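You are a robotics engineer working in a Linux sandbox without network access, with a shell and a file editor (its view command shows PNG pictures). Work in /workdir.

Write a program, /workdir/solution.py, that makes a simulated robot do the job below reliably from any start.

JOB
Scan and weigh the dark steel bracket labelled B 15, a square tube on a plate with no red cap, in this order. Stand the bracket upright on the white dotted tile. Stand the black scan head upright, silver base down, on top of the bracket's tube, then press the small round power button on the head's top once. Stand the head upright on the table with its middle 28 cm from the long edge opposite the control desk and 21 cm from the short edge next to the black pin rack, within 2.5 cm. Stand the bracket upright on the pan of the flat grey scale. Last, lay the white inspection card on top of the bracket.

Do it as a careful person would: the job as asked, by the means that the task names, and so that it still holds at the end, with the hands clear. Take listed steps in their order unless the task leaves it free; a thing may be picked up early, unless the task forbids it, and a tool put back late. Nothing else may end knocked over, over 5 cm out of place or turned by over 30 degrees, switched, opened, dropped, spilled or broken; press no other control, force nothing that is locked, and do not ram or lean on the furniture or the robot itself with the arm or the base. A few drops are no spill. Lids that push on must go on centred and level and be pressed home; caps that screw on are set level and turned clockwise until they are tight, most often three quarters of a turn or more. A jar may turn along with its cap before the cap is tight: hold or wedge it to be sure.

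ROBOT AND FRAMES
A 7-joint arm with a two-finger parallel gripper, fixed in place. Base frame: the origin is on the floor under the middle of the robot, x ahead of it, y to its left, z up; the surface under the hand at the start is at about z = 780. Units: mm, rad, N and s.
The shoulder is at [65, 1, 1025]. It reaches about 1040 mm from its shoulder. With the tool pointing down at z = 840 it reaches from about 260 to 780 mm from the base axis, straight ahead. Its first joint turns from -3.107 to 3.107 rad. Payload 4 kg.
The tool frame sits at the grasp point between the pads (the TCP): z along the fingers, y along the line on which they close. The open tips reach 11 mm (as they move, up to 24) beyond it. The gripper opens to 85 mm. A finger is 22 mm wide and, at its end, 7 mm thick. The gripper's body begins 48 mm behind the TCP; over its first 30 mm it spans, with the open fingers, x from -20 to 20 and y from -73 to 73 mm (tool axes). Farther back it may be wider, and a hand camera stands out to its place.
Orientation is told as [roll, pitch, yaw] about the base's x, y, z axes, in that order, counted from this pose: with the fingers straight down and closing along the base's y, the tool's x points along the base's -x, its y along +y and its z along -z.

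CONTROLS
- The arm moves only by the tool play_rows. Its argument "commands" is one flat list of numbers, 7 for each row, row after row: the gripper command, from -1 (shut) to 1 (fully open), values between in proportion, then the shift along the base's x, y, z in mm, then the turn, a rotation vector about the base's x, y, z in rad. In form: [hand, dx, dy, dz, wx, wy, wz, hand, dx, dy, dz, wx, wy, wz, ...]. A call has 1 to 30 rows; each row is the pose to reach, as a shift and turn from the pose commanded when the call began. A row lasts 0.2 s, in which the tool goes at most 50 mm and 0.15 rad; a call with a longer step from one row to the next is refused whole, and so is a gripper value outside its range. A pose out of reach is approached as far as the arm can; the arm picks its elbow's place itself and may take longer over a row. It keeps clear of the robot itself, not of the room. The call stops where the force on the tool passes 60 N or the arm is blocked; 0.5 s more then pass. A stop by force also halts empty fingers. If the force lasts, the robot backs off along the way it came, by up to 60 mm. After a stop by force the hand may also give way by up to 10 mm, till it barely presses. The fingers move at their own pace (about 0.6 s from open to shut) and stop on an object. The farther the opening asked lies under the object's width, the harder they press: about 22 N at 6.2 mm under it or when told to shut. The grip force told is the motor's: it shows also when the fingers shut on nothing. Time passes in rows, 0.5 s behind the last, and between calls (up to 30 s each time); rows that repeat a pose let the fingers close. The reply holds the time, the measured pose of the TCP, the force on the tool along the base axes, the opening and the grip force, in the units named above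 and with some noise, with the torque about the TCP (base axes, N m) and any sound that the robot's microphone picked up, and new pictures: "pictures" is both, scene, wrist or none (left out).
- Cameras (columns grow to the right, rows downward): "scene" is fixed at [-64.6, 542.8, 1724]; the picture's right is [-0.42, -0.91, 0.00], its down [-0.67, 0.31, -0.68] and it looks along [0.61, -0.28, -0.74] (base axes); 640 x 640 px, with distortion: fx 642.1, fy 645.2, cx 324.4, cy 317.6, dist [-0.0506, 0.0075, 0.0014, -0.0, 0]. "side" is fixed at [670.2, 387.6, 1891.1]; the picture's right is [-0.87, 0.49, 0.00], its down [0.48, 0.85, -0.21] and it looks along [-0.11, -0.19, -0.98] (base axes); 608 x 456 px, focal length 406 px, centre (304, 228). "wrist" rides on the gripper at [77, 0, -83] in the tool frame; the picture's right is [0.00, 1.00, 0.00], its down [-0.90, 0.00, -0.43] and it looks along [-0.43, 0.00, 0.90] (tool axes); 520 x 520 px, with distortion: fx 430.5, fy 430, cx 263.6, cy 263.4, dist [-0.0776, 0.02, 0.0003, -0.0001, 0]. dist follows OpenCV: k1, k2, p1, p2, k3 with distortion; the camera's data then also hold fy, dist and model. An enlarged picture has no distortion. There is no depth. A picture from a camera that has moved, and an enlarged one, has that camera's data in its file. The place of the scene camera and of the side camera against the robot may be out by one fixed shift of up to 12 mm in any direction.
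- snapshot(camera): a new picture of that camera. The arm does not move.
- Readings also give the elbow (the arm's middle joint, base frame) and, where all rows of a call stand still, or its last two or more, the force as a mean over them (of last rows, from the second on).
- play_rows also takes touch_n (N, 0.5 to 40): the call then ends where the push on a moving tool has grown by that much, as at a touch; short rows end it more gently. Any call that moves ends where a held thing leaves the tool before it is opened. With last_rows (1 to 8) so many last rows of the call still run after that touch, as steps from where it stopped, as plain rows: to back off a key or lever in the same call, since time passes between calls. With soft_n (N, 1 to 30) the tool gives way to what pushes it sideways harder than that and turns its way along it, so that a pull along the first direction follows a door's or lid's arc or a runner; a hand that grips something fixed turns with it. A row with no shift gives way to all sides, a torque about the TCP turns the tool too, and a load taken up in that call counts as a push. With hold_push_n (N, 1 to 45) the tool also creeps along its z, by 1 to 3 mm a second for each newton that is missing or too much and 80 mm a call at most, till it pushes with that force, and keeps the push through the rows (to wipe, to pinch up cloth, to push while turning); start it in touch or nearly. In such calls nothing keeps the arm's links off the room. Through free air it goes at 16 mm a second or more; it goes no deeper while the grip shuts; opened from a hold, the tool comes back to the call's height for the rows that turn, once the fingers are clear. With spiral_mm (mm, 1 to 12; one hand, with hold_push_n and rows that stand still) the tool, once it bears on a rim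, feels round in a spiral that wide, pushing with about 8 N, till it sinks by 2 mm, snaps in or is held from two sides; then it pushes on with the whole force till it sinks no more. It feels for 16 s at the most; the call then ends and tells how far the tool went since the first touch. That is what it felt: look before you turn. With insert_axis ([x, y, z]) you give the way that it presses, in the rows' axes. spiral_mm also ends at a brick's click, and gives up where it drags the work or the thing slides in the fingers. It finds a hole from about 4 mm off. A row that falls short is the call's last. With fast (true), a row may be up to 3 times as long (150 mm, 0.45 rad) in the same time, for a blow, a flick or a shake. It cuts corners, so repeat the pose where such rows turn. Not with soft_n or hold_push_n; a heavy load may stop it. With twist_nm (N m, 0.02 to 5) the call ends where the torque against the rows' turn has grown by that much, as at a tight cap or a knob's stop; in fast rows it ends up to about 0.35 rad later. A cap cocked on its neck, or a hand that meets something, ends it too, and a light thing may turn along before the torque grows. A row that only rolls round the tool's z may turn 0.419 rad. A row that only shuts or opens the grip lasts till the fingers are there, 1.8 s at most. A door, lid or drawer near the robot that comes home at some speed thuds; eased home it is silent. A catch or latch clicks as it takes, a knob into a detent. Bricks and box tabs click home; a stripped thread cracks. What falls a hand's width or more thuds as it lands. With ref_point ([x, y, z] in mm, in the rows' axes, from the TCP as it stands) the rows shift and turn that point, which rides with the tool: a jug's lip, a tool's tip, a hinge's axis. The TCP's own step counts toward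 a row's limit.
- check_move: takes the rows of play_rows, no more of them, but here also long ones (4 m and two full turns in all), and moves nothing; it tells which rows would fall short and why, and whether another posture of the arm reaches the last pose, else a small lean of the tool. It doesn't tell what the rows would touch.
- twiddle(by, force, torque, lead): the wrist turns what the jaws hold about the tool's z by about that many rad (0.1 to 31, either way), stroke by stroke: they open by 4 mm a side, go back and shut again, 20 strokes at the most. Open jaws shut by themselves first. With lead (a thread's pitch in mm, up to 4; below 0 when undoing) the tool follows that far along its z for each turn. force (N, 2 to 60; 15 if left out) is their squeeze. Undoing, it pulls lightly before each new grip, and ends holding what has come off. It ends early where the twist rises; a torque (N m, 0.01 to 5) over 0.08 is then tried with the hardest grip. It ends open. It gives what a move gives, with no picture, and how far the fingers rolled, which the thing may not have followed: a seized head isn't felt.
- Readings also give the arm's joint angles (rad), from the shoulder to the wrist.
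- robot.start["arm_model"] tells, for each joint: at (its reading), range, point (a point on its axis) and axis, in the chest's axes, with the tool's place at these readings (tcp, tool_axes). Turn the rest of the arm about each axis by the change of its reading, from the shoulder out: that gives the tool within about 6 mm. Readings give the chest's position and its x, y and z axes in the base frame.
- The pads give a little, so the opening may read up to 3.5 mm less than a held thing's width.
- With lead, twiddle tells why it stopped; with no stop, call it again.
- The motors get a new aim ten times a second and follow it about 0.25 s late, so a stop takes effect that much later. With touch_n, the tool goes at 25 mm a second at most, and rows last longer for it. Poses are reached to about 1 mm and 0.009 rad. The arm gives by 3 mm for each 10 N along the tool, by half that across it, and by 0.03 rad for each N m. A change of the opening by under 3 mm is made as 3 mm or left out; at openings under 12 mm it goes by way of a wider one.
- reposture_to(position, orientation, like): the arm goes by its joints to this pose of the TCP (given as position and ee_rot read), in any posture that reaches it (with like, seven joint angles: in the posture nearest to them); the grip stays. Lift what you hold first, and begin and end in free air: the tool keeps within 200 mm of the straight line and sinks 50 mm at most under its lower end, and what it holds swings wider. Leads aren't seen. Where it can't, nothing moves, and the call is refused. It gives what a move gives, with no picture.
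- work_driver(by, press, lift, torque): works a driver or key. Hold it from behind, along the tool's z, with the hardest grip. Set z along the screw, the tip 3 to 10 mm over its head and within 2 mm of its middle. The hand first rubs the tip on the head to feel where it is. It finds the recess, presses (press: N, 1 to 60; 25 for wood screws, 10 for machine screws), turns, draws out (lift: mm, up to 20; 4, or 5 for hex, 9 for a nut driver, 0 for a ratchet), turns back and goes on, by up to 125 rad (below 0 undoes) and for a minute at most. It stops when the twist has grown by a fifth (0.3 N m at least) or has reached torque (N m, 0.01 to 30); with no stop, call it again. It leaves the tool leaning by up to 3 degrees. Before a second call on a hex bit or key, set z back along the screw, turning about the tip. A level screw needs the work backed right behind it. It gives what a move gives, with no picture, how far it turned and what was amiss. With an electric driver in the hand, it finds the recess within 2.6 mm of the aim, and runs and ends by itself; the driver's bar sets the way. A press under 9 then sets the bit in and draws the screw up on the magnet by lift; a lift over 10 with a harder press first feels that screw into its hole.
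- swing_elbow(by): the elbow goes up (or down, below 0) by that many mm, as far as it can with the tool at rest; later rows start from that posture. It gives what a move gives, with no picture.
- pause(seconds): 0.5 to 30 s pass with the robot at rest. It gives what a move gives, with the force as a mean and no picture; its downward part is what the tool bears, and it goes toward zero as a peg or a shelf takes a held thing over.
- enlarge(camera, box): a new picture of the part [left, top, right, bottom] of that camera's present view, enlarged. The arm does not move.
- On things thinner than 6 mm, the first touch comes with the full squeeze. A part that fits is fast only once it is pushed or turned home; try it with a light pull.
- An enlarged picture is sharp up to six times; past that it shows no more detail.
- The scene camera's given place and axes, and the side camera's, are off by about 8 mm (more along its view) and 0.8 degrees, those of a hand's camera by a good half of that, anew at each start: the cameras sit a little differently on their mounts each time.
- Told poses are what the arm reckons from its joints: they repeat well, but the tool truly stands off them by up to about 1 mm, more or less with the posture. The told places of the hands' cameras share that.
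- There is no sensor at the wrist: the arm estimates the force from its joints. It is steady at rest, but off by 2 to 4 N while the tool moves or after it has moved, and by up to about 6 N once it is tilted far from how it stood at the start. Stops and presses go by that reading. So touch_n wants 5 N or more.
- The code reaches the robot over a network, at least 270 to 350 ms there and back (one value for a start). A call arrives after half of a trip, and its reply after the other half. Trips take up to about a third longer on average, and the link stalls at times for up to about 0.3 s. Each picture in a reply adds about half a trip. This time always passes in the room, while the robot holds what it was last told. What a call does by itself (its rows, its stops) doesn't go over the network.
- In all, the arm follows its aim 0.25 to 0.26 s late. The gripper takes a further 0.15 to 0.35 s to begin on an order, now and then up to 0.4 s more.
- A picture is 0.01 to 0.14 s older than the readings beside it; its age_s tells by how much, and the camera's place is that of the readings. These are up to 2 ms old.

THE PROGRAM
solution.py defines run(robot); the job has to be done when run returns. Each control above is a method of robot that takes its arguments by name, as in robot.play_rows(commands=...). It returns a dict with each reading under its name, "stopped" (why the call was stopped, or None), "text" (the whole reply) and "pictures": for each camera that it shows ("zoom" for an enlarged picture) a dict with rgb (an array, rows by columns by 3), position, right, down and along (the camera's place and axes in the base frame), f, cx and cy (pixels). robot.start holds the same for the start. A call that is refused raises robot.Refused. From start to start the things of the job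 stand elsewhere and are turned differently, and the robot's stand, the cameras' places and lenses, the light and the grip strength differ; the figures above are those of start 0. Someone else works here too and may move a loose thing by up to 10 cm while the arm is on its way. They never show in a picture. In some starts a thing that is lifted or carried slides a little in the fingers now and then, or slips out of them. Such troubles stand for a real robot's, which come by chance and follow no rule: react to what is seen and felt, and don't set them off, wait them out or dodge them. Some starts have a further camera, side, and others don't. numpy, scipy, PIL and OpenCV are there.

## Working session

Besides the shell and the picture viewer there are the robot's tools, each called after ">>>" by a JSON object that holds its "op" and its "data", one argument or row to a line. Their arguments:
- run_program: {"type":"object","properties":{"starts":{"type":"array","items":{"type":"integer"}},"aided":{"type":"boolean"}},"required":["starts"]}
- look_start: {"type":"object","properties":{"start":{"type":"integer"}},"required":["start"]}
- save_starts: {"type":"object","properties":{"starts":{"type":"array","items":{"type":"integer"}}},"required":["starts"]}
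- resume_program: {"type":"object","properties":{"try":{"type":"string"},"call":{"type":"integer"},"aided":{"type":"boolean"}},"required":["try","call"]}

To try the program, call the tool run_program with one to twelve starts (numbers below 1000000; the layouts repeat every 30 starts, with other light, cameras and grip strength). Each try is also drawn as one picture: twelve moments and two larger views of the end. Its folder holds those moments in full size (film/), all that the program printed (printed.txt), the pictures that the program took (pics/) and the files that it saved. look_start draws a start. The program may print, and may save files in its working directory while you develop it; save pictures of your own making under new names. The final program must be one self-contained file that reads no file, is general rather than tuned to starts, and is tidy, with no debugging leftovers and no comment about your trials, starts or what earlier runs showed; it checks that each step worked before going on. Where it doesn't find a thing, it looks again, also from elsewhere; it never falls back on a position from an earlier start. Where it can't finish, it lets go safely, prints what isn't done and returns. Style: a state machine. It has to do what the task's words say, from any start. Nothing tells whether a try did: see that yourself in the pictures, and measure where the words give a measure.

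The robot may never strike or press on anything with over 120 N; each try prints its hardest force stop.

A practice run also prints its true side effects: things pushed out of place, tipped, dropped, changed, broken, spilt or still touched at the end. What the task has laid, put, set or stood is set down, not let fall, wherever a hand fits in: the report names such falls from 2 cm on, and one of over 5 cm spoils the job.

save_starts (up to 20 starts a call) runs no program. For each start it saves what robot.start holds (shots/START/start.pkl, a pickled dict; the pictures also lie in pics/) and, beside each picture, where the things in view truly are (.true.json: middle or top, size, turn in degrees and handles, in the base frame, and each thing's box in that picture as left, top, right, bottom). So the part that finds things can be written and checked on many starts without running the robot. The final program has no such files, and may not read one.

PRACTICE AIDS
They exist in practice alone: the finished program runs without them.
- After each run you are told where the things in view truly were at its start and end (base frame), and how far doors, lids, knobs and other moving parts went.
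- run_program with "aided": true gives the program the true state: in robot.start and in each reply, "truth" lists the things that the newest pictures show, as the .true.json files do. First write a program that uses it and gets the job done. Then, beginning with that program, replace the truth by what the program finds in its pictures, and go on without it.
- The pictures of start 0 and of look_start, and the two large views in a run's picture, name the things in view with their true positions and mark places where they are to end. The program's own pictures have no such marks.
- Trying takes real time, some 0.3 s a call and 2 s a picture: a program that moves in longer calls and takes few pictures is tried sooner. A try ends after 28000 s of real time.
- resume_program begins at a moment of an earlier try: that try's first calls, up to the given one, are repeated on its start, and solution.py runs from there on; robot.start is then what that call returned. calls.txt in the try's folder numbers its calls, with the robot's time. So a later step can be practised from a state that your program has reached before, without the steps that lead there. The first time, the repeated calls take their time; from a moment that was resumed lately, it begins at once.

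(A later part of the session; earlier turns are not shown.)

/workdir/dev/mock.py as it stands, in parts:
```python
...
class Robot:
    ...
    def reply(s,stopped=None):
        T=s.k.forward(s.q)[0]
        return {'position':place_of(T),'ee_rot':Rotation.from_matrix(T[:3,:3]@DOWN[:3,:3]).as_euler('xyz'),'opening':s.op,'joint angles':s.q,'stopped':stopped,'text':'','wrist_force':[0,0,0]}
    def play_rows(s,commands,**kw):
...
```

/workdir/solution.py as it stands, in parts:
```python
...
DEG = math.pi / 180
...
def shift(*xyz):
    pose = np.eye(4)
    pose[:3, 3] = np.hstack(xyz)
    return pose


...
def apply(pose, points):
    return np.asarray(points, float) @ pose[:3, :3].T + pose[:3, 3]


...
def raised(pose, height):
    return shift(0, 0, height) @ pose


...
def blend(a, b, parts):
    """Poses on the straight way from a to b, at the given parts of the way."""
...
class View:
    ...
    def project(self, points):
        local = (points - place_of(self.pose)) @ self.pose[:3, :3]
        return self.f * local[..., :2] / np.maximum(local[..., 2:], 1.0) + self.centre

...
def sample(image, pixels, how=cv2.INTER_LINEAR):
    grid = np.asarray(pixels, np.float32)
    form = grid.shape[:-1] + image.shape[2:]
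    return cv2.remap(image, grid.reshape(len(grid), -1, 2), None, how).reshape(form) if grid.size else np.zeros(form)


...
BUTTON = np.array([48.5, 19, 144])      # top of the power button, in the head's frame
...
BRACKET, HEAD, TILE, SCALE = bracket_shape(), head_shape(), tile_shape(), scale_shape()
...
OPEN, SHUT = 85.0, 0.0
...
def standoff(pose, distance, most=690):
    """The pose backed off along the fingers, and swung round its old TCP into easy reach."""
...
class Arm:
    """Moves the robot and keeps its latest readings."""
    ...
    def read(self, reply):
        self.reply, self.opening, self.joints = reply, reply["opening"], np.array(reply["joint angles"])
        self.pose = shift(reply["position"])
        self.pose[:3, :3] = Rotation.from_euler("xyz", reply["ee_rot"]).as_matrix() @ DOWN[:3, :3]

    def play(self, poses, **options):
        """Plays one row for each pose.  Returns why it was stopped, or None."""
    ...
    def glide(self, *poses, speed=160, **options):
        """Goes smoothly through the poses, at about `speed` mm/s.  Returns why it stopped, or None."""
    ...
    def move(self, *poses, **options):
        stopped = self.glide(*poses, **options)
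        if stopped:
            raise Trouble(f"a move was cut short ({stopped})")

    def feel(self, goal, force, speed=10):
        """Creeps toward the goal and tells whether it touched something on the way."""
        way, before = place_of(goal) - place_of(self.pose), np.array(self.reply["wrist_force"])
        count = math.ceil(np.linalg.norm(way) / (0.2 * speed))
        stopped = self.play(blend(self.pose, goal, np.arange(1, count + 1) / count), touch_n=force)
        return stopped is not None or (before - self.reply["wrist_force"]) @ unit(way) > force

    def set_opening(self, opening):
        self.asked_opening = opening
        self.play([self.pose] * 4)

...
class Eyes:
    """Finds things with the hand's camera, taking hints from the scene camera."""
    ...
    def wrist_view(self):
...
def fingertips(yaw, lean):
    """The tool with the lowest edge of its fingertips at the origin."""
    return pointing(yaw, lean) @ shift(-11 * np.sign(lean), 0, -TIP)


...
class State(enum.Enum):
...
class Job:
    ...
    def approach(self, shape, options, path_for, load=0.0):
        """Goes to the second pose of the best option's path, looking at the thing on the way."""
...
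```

>>> {"op": "resume_program", "data": {
  "try": "037_start7702",
  "call": 75,
  "aided": true
}}

```text
start 7702: the program ran to its end; ended at 344 s after 59 calls; force stops 0; side effects: none; picture: runs/039_start7702/film.png
truly, at the start (base frame, mm): welded bracket middle [435.0, -26.0, 815.0], turned -26.0 degrees; calibration tile middle [474.0, 317.0, 788.0], turned -125.0 degrees; black scan head middle [640.0, 188.0, 868.0], turned -90.0 degrees; scan head power button middle [659.0, 140.0, 923.0], slid to -0.0 (shut 0.0, open 2.0); welding table top top [665.0, 390.0, 780.0], turned 180.0 degrees; parts scale pan top [700.0, 409.0, 798.0], turned 180.0 degrees; index card middle [518.0, 528.0, 781.0], turned 44.0 degrees
truly, at the end (base frame, mm): welded bracket middle [481.0, 313.0, 831.0], turned -26.0 degrees; calibration tile middle [474.0, 317.0, 788.0], turned -125.0 degrees; black scan head middle [476.0, 323.0, 954.0], turned -120.0 degrees; scan head power button middle [468.0, 271.0, 1009.0], slid to -0.0 (shut 0.0, open 2.0); welding table top top [665.0, 390.0, 780.0], turned 180.0 degrees; parts scale pan top [700.0, 409.0, 798.0], turned 180.0 degrees; index card middle [518.0, 528.0, 781.0], turned 44.0 degrees; pack catch lever middle [481.0, 332.0, 1050.0], turned to 0.0 degrees (shut 0.0, open 90.0); battery pack middle [495.0, 355.0, 1025.0], turned -120.0 degrees; parts scale middle [700.0, 427.0, 789.0], turned 180.0 degrees; parts scale tare button middle [645.0, 513.0, 799.0], slid to -0.0 (shut 0.0, open 2.0)
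truly, parts that move: scan head power button slides from 0 (shut) to 2 (open) mm: -0 at the start, -0 to 1.5 on the way, -0 at the end; pack catch lever turns from 0 (shut) to 90 (open) degrees: 0 at the start, 0 to 0 on the way, 0 at the end; parts scale tare button slides from 0 (shut) to 2 (open) mm: -0 at the start, -0 to -0 on the way, -0 at the end; emergency stop button slides from 0 (shut) to 8 (open) mm: 0 at the start, 0 to 0 on the way, 0 at the end; reset button slides from 0 (shut) to 4 (open) mm: -0 at the start, -0 to -0 on the way, -0 at the end; near clamp lever turns from 0 (shut) to 90 (open) degrees: 0 at the start, 0 to 0 on the way, 0 at the end; far clamp lever turns from 0 (shut) to 90 (open) degrees: 0 at the start, 0 to 0 on the way, 0 at the end; near clamp arm turns from 0 (shut) to 55 (open) degrees: -0.3 at the start, -0.3 to -0.3 on the way, -0.3 at the end
3.0 []  [-0.0] 1403
down 209.7 1037.0 3.6 []  [-0.0] 1471
-0.3 211.2 1037.1 3.6 []  [-0.0] 1454
-0.3 212.7 1037.1 3.6 []  [-0.0] 1458
-0.3 214.1 1036.5 3.9 []  [0.3] 1396
-0.3 215.6 1036.8 3.6 []  [0.0] 1369
-0.3 217.0 1036.2 5.0 ['heard: click']  [0.6] 0
-0.3 218.4 1036.2 5.0 []  [0.6] 0
-0.3 219.9 1035.7 5.1 []  [1.2] 0
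-0.3 221.3 1035.7 5.0 []  [1.2] 0
-0.3 222.7 1035.3 5.7 []  [1.5] 0
-0.3 224.1 1035.3 5.8 []  [1.5] 0
-0.3 225.7 1035.3 6.4 []  [1.5] 0
-0.3 227.2 1035.3 6.4 []  [1.5] 0
-0.6 228.7 1035.2 7.9 []  [1.5] 0
-0.6 230.2 1035.2 9.8 []  [1.5] 0
-0.6 231.6 1035.2 9.6 []  [1.5] 0
-0.6 233.1 1035.1 11.4 []  [1.5] 0
0.6 234.6 1035.2 9.9 []  [1.5] 0
0.6 236.0 1035.2 9.8 []  [1.5] 0
0.6 237.5 1035.2 8.2 []  [1.5] 0
0.6 239.0 1035.2 8.1 []  [1.5] 0
0.4 240.4 1035.3 6.5 []  [1.5] 0
0.4 241.9 1035.3 6.6 []  [1.5] 0
0.4 243.3 1035.6 5.2 []  [1.2] 0
0.4 244.8 1035.7 5.2 []  [1.1] 0
0.4 246.2 1036.0 5.0 []  [0.8] 0
0.4 247.7 1036.3 4.8 []  [0.4] 0
0.4 249.2 1036.6 4.6 []  [0.1] 0
0.4 250.6 1036.7 4.3 []  [-0.0] 0
press 257.2 1035.4 3.5 ['heard: click'] stopped in row 20 [1.4] 1384
   up 258.9 1044.4 0.9 []  [-0.0] 1393
press 263.5 1035.5 5.1 ['heard: click'] stopped in row 17 [1.3] 0
   up 265.1 1044.7 0.8 []  [-0.0] 0
press 270.2 1035.4 2.8 ['heard: click'] stopped in row 20 [1.4] 1444
   up 271.9 1044.5 1.9 []  [-0.0] 1418
press 276.7 1035.2 4.9 ['heard: click'] stopped in row 19 [1.4] 0
   up 278.4 1045.0 1.6 []  [-0.0] 0
press 283.4 1035.3 2.9 ['heard: click'] stopped in row 20 [1.5] 1493
   up 285.1 1044.5 -0.6 []  [-0.0] 1268
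press 290.0 1035.5 3.0 ['heard: click'] stopped in row 18 [1.4] 0
   up 291.6 1044.6 1.2 []  [-0.0] 0
press 296.3 1035.5 3.7 ['heard: click'] stopped in row 18 [1.4] 1520
   up 297.9 1044.8 0.2 []  [-0.0] 1310
press 302.6 1035.5 4.0 ['heard: click'] stopped in row 18 [1.4] 0
   up 304.2 1044.4 1.6 []  [-0.0] 0
press 309.2 1035.2 2.6 ['heard: click'] stopped in row 20 [1.5] 1332
   up 310.9 1044.7 0.4 []  [-0.0] 1348
press 315.6 1035.4 3.3 ['heard: click'] stopped in row 18 [1.3] 0
   up 317.4 1044.6 -0.8 []  [-0.0] 0
press 322.4 1035.2 1.4 ['heard: click'] stopped in row 20 [1.4] 1506
   up 324.0 1044.7 2.1 []  [-0.0] 1419
press 329.0 1035.2 3.4 ['heard: click'] stopped in row 20 [1.5] 0
   up 330.7 1044.5 0.9 []  [-0.0] 0
press 335.6 1035.3 2.1 ['heard: click'] stopped in row 19 [1.4] 1479
   up 337.2 1044.8 1.5 []  [-0.0] 1434
press 342.1 1035.3 2.7 ['heard: click'] stopped in row 19 [1.5] 0
   up 343.8 1045.0 2.1 []  [-0.0] 0
```

```bash
cd /workdir && cp dev/final_v3.py solution.py; cat > dev/x5.py <<'E'
import glob,cv2,numpy as np,re,os
def lit(f):
    im=cv2.imread(f)[:,:,::-1].astype(int)[60:400,140:420]
    return int(((im[...,2]-im[...,0]>25)&(im[...,1]>170)&(im[...,2]>170)).sum())
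for d in sorted(glob.glob('runs/0*')):
    if not os.path.exists(d+'/log.txt'): continue
    L=open(d+'/log.txt').read().split('\n')
    k=[i for i,l in enumerate(L) if 'heard: click' in l and 'touch_n' in l and 'tare' not in l]
    if not k: continue
    calls=[l.split() for l in open(d+'/calls.txt')]
    snaps=[int(c[0]) for c in calls if c[3]=='snapshot']
    allp=[f for f in sorted(glob.glob(d+'/pics/*.png')) if not f.split('/')[-1].startswith('000_')]
    if len(snaps)!=len(allp): print(d,'mismatch'); continue
    n=int(L[k[0]].split()[1])
    after=[f for s,f in zip(snaps,allp) if s>n]; before=[f for s,f in zip(snaps,allp) if s<n]
    if not after: continue
    a=lit(after[0])
    print(d[5:],len(k),lit(before[-2]),a, re.sub(r' T\[[^]]*\]| q( -?\d\.\d){7}|: the force.*?\'','',L[k[0]])[:170] if a>60 else '', end='\n' if a>60 else '; ')
E
python3 dev/x5.py
```

```text
014_start0 1 601 0 ; 016_start1 1 438 0 ; 016_start11 1 516 0 ; 016_start27 1 655 0 ; 016_start4 1 571 0 ; 017_start100 1 620 0 ; 017_start103 1 295 0 ; 017_start104 1 634 0 ; 017_start105 1 557 0 ; 017_start92 1 506 0 ; 017_start93 1 549 0 ; 017_start95 1 593 0 ; 017_start96 1 536 0 ; 017_start97 1 724 0 ; 017_start98 1 450 0 ; 017_start99 1 504 580    . 83 232s play 21 {'touch_n': 9} p[477.2, 399.1, 1034.6] F[1.6, 0.3, 9.3] op 0.0 18.9 ['heard: click']  [scan head power button 1.5]
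018_start106 1 558 0 ; 018_start107 1 498 0 ; 018_start108 1 638 0 ; 018_start109 1 667 0 ; 018_start110 1 500 0 ; 018_start111 1 477 0 ; 018_start112 1 413 0 ; 018_start113 1 494 546    . 94 246s play 22 {'touch_n': 9} p[548.9, 315.3, 1034.5] F[0.8, 0.3, 1.3] op 0.0 20.6 ['heard: click', 'stopped in row 22]  [scan head power button 1.5]
021_start102 1 460 0 ; 021_start103 1 478 0 ; 021_start110 1 540 573    . 109 287s play 22 {'touch_n': 9} p[523.9, 402.3, 1033.4] F[0.1, 0.2, 7.0] op 0.0 27.1 ['heard: click']  [scan head power button 1.5]
021_start114 1 620 0 ; 021_start115 1 510 0 ; 021_start116 1 412 0 ; 021_start118 1 557 0 ; 021_start119 1 574 0 ; 021_start121 1 357 0 ; 031_start200 1 333 0 ; 031_start201 1 596 0 ; 031_start202 1 546 0 ; 031_start203 1 453 0 ; 031_start204 1 666 0 ; 031_start205 1 562 0 ; 031_start206 1 573 0 ; 031_start207 1 509 0 ; 031_start208 1 533 0 ; 031_start209 1 591 0 ; 033_start1216 1 371 0 ; 033_start1218 1 511 0 ; 
```

```bash
cd /workdir && grep -c click runs/017_start99/log.txt runs/018_start113/log.txt runs/021_start110/log.txt; grep -n -B3 -A2 click runs/021_start110/log.txt | cut -c1-200; cat > /tmp/tail1.py <<'E'


def run(robot):
    rng = np.random.default_rng(1)

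    def lit():
        im = robot.snapshot(camera='wrist')['pictures']['wrist']['rgb'][200:420, 300:440].astype(int)
        return int(((im[..., 2] - im[..., 0] > 25) & (im[..., 2] > 150)).sum()) > 300
    arm = Arm(robot)
    arm.asked_opening = SHUT
    top = arm.pose.copy()
    home = raised(top, 0)

    def slow():
        arm.feel(shift(*rng.normal(0, 0.5, 2), -17) @ top, 9, speed=4)
        return 'click' in arm.reply['text']

    def medium():
        arm.feel(shift(*rng.normal(0, 0.5, 2), -17) @ top, 9, speed=10)
        return 'click' in arm.reply['text']

    def brisk():
        goal = shift(*rng.normal(0, 0.5, 2), -14 + rng.normal(0, 0.5)) @ top
        arm.play(list(blend(arm.pose, goal, [1 / 3, 2 / 3, 1, 1])))
        return 'click' in arm.reply['text']
    state, out = lit(), collections.defaultdict(list)
    for rnd in range(14):
        for way in (slow, medium, brisk):
            clicks, forces, late = 0, [], 0
            for _ in range(5):
                clicks += way()
                forces.append(arm.reply['wrist_force'][2])
                arm.play([shift(*rng.normal(0, 0.5, 3)) @ top] * 3)
                late += 'click' in arm.reply['text']
            now = lit()
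            out[way.__name__].append(('ok' if now != state else 'DOUBLE') + f'/{clicks}/{late}/{max(forces):.0f}')
            state = now
    for k, v in out.items():
        print(k, ' '.join(v))
E
cat src/*.py /tmp/tail1.py > solution.py
```

```text
runs/017_start99/log.txt:1
runs/018_start113/log.txt:1
runs/021_start110/log.txt:1
232-   . 107 snapshot {'camera': 'wrist'}
233-confirm scan head 0.52 1.5
234-   . 108 282s play 8  p[522.9, 402.5, 1045.2] F[-0.5, 0.6, -0.8] T[-0.1, 0.04, 0.12] op 0.0 30.0 q 0.6 0.6 -0.0 1.0 -0.2 1.3 -2.2  
235:   . 109 287s play 22 {'touch_n': 9} p[523.9, 402.3, 1033.4] F[0.1, 0.2, 7.0] T[-0.29, 0.12, 0.04] op 0.0 27.1 q 0.6 0.6 -0.0 1.0 -0.2 1.3 -2.2 ['heard: click']  [scan head power button 1.5]
236-   . 110 290s play 12  p[523.0, 369.6, 1145.8] F[0.6, 1.2, -2.2] T[-0.17, 0.1, -0.11] op 0.0 30.1 q 0.5 0.6 -0.0 0.7 -0.2 1.7 -2.2  
237-   . 111 293s play 4  p[522.5, 370.7, 1146.1] F[-0.2, 0.7, -1.2] T[-0.12, -0.12, -0.15] op 85.3 0.0 q 0.5 0.6 -0.0 0.7 -0.2 1.7 -2.2  
```

>>> {"op": "resume_program", "data": {
  "try": "037_start7702",
  "call": 75
}}

```text
start 7702: the program ran to its end; ended at 1178 s after 463 calls; force stops 0; side effects: none; picture: runs/040_start7702/film.png
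truly, at the start (base frame, mm): welded bracket middle [435.0, -26.0, 815.0], turned -26.0 degrees; calibration tile middle [474.0, 317.0, 788.0], turned -125.0 degrees; black scan head middle [640.0, 188.0, 868.0], turned -90.0 degrees; scan head power button middle [659.0, 140.0, 923.0], slid to -0.0 (shut 0.0, open 2.0); welding table top top [665.0, 390.0, 780.0], turned 180.0 degrees; parts scale pan top [700.0, 409.0, 798.0], turned 180.0 degrees; index card middle [518.0, 528.0, 781.0], turned 44.0 degrees
truly, at the end (base frame, mm): welded bracket middle [482.0, 314.0, 831.0], turned -25.0 degrees; calibration tile middle [475.0, 317.0, 788.0], turned -124.0 degrees; black scan head middle [477.0, 324.0, 954.0], turned -119.0 degrees; scan head power button middle [470.0, 272.0, 1009.0], slid to -0.0 (shut 0.0, open 2.0); welding table top top [665.0, 390.0, 780.0], turned 180.0 degrees; parts scale pan top [700.0, 409.0, 798.0], turned 180.0 degrees; index card middle [518.0, 528.0, 781.0], turned 44.0 degrees; pack catch lever middle [482.0, 333.0, 1050.0], turned to 0.0 degrees (shut 0.0, open 90.0); battery pack middle [495.0, 357.0, 1025.0], turned -119.0 degrees; parts scale middle [700.0, 427.0, 789.0], turned 180.0 degrees; parts scale tare button middle [645.0, 513.0, 799.0], slid to -0.0 (shut 0.0, open 2.0)
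truly, parts that move: scan head power button slides from 0 (shut) to 2 (open) mm: -0 at the start, -0 to 1.5 on the way, -0 at the end; pack catch lever turns from 0 (shut) to 90 (open) degrees: 0 at the start, 0 to 0 on the way, 0 at the end; parts scale tare button slides from 0 (shut) to 2 (open) mm: -0 at the start, -0 to -0 on the way, -0 at the end
slow DOUBLE/5/0/5 DOUBLE/5/0/4 ok/5/0/3 DOUBLE/5/0/4 ok/5/0/4 ok/5/0/4 DOUBLE/5/0/5 ok/5/0/4 ok/5/0/4 DOUBLE/5/0/5 ok/5/0/4 ok/5/0/6 ok/5/0/5 ok/5/0/5
medium DOUBLE/5/0/4 ok/5/0/5 ok/5/0/5 DOUBLE/5/0/4 DOUBLE/5/0/5 DOUBLE/5/0/5 DOUBLE/5/0/4 ok/5/0/6 DOUBLE/5/0/5 ok/5/0/5 ok/5/0/4 ok/4/0/5 ok/5/0/6 ok/5/0/6
brisk DOUBLE/5/0/9 ok/5/0/10 DOUBLE/5/0/10 DOUBLE/5/0/10 DOUBLE/5/0/11 ok/5/0/10 ok/5/0/10 ok/5/0/10 ok/5/0/10 ok/5/0/10 DOUBLE/5/0/9 ok/5/0/9 ok/5/0/10 DOUBLE/5/0/10
```

```bash
cd /workdir && cat > /tmp/tail1.py <<'E'


def run(robot):
    rng = np.random.default_rng(2)

    def lit(r):
        im = r['pictures']['wrist']['rgb'][200:420, 300:440].astype(int)
        return int(((im[..., 2] - im[..., 0] > 25) & (im[..., 2] > 150)).sum()) > 300

    def step(dz):
        r = robot.play_rows(commands=[-1, 0, 0, dz, 0, 0, 0] * 2, pictures='wrist')
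        q = [t.get('now') for t in r.get('truth', []) if 'power' in t['name']][0]
        heard = [l for l in r['text'].split('\n') if 'heard' in l]
        return q, f"{abs(q):.1f}{'C' * ''.join(heard).count('click')}{'*' if lit(r) else '_'}"
    step(-4)
    q, _ = step(-4)
    for cycle in range(26):
        words = []
        target = rng.choice([0.7, 1.0, 1.45])
        while q < target:
            q, w = step(-rng.uniform(0.4, 0.9))
            words.append(w)
        target = rng.choice([0.05, 0.2, 0.35, 0.5, 0.65])
        words.append('|')
        while q > target:
            q, w = step(rng.uniform(0.2, 0.5))
            words.append(w)
        print(' '.join(words))
    step(10)
E
cat src/*.py /tmp/tail1.py > solution.py
```

```text
(no output)
```

>>> {"op": "resume_program", "data": {
  "try": "037_start7702",
  "call": 75,
  "aided": true
}}

```text
start 7702: the program ran to its end; ended at 474 s after 182 calls; force stops 0; side effects: none; picture: runs/041_start7702/film.png
truly, at the start (base frame, mm): welded bracket middle [435.0, -26.0, 815.0], turned -26.0 degrees; calibration tile middle [474.0, 317.0, 788.0], turned -125.0 degrees; black scan head middle [640.0, 188.0, 868.0], turned -90.0 degrees; scan head power button middle [659.0, 140.0, 923.0], slid to -0.0 (shut 0.0, open 2.0); welding table top top [665.0, 390.0, 780.0], turned 180.0 degrees; parts scale pan top [700.0, 409.0, 798.0], turned 180.0 degrees; index card middle [518.0, 528.0, 781.0], turned 44.0 degrees
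truly, at the end (base frame, mm): welded bracket middle [481.0, 313.0, 831.0], turned -26.0 degrees; calibration tile middle [474.0, 317.0, 788.0], turned -125.0 degrees; black scan head middle [475.0, 322.0, 954.0], turned -120.0 degrees; scan head power button middle [467.0, 271.0, 1009.0], slid to -0.0 (shut 0.0, open 2.0); welding table top top [665.0, 390.0, 780.0], turned 180.0 degrees; parts scale pan top [700.0, 409.0, 798.0], turned 180.0 degrees; index card middle [518.0, 528.0, 781.0], turned 44.0 degrees; pack catch lever middle [481.0, 332.0, 1050.0], turned to 0.0 degrees (shut 0.0, open 90.0); battery pack middle [494.0, 355.0, 1025.0], turned -120.0 degrees; parts scale middle [700.0, 427.0, 789.0], turned 180.0 degrees; parts scale tare button middle [645.0, 513.0, 799.0], slid to -0.0 (shut 0.0, open 2.0)
truly, parts that move: scan head power button slides from 0 (shut) to 2 (open) mm: -0 at the start, -0 to 1.5 on the way, -0 at the end; pack catch lever turns from 0 (shut) to 90 (open) degrees: 0 at the start, 0 to 0 on the way, 0 at the end; parts scale tare button slides from 0 (shut) to 2 (open) mm: -0 at the start, -0 to -0 on the way, -0 at the end
0.0* 0.6C_ 0.7_ 1.2_ 1.5_ | 1.5_ 1.5_ 1.2_ 1.1_ 0.8_ 0.8_ 0.4_ 0.1_
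0.7C* 1.3* 1.5* | 1.5* 1.5* 1.2* 0.7* 0.4* 0.1*
0.7C_ 1.3_ 1.5_ | 1.5_ 1.5_ 1.2_ 1.1_ 0.5_ 0.2_
0.8* 1.3* | 1.0* 0.6* 0.3*
0.8_ 1.4_ | 1.4_ 1.0_ 0.6_
1.1_ 1.5_ | 1.5_ 1.1_ 0.7_ 0.4_ 0.1_
0.7C* 1.2* | 0.9* 0.9* 0.5* 0.2*
0.8_ 0.8_ 1.3_ | 1.3_ 0.9_ 0.9_ 0.6_ 0.3_ 0.0_
0.6C_ 1.2* | 0.8* 0.5*
0.5* 1.4* | 1.0* 1.0* 0.7* 0.3*
0.3* 0.9* | 0.9* 0.6* 0.6* 0.3*
0.3* 0.9_ 1.4_ | 1.4_ 1.0_ 0.6_
1.1_ | 0.8_ 0.8_ 0.5_ 0.2_ 0.0_
0.6C_ 0.6* 1.1* 1.5* | 1.5* 1.5* 1.1* 1.1* 0.7* 0.4*
0.4* 1.0* 1.5* | 1.5* 1.5* 1.1* 1.1* 0.7* 0.4*
0.9* 1.5* | 1.5* 1.1* 0.7* 0.4*
0.4* 0.9* | 1.0* 0.6*
1.1* | 1.1* 0.8* 0.8* 0.4* 0.2* 0.0*
0.0* 0.6C* 1.1_ | 0.8_ 0.5_ 0.2_
0.2_ 0.8* 1.3* | 1.3* 0.7_ 0.6_ 0.3_
0.3_ 0.9_ | 0.9_ 0.6_
1.1_ | 0.8_ 0.4_
0.4_ 1.0_ 1.5_ | 1.5_ 1.1_ 0.7_ 0.4_ 0.1_
0.7C* | 0.7* 0.2*
0.2* 0.8C_ 1.3_ 1.5_ | 1.5_ 1.5_ 1.5_ 1.2_ 0.8_ 0.4_ 0.1_ 0.1_ 0.0_
0.0_ 0.6C_ 1.2* | 0.8* 0.5* 0.5* 0.2* 0.0*
```

```bash
cd /workdir; cat > dev/press1.py <<'E'


# ---- practice only: many presses, in several ways
class Trial(Job):
    def lit(self):
        view = self.eyes.wrist_view()
        patch = np.stack(np.meshgrid(np.arange(-22, 23), np.arange(-8, 9), 0), -1).reshape(-1, 3)
        light = sample(view.grey, view.project(apply(self.where[HEAD], np.array([40, -13, 142]) + patch)))
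        return np.percentile(light, 94) - np.percentile(light, 20) > 70

    def flip(self):
        now = self.lit()
        changed, self.state = now != self.state, now
        return int(changed)

    def q(self):
        return abs(next((t.get('now') for t in self.arm.reply.get('truth', []) if 'power' in t['name']), 9))

    def press_button(self):
        def path_for(option):
            press = self.where[HEAD] @ shift(BUTTON) @ fingertips(*option)
            return [standoff(press, Eyes.FAR - 40), standoff(press, Eyes.NEAR), raised(press, 35), press]

        options = [(abs(yaw) / 60, (yaw * DEG, 15 * DEG)) for yaw in (0, -25, 25, 50)]
        yaw, _ = self.approach(HEAD, lambda: options, path_for)
        self.arm.set_opening(SHUT)
        self.arm.move(path_for((yaw, 15 * DEG))[2])
        self.state = self.lit()
        self.trial(lambda lean: path_for((yaw, lean * DEG))[3])
        return State.DONE

    def trial(self, pose_for):
        arm, rng = self.arm, np.random.default_rng(0)

        def slow(press, speed=4, top=10):
            arm.play([raised(press, top)] * 2)
            arm.feel(raised(press, -7), 9, speed=speed)
            a = self.flip()
            arm.glide(raised(press, 10), speed=80)
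            return f'{a}{self.flip()}'

        def brisk(press):
            arm.play([raised(press, 5)] * 3)
            arm.play([raised(press, h) for h in (-4, -4, 10, 10)])
            return f'{self.flip()}' + 'n' * ('click' not in arm.reply['text'])

        for lean, name, way in ((15, 'slow', slow), (15, 'brisk', brisk), (0, 'slow', slow), (0, 'brisk', brisk),
                                (30, 'slow', slow), (30, 'brisk', brisk)):
            arm.move(raised(pose_for(lean), 10), speed=60)
            print('RES', lean, name, *[way(shift(*rng.normal(0, 0.5, 2), rng.normal(0, 0.3)) @ pose_for(lean)) for _ in range(8)])
        press = pose_for(15)
        arm.move(raised(press, 10), speed=60)
        arm.play([raised(press, 2)] * 2)
        for depth in (0.8, 1.45):
            for _ in range(14):
                if self.q() >= depth:
                    break
                arm.play([raised(arm.pose, -0.5)] * 2)
            if depth > 1:
                arm.play([raised(arm.pose, -1.5)] * 2)
            self.flip()
            words = []
            for d in (X, -X, Y, -Y, -X, X):
                arm.play([shift(0.8 * d) @ arm.pose] * 2)
                words.append(f'{self.flip()}@{self.q():.1f}')
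            print('RES slide', depth, *words)
        arm.move(raised(press, 35))


def run(robot):
    Trial(robot).run()
E
cat src/*.py dev/press1.py > solution.py; python3 -m py_compile solution.py
```

```text
(no output)
```

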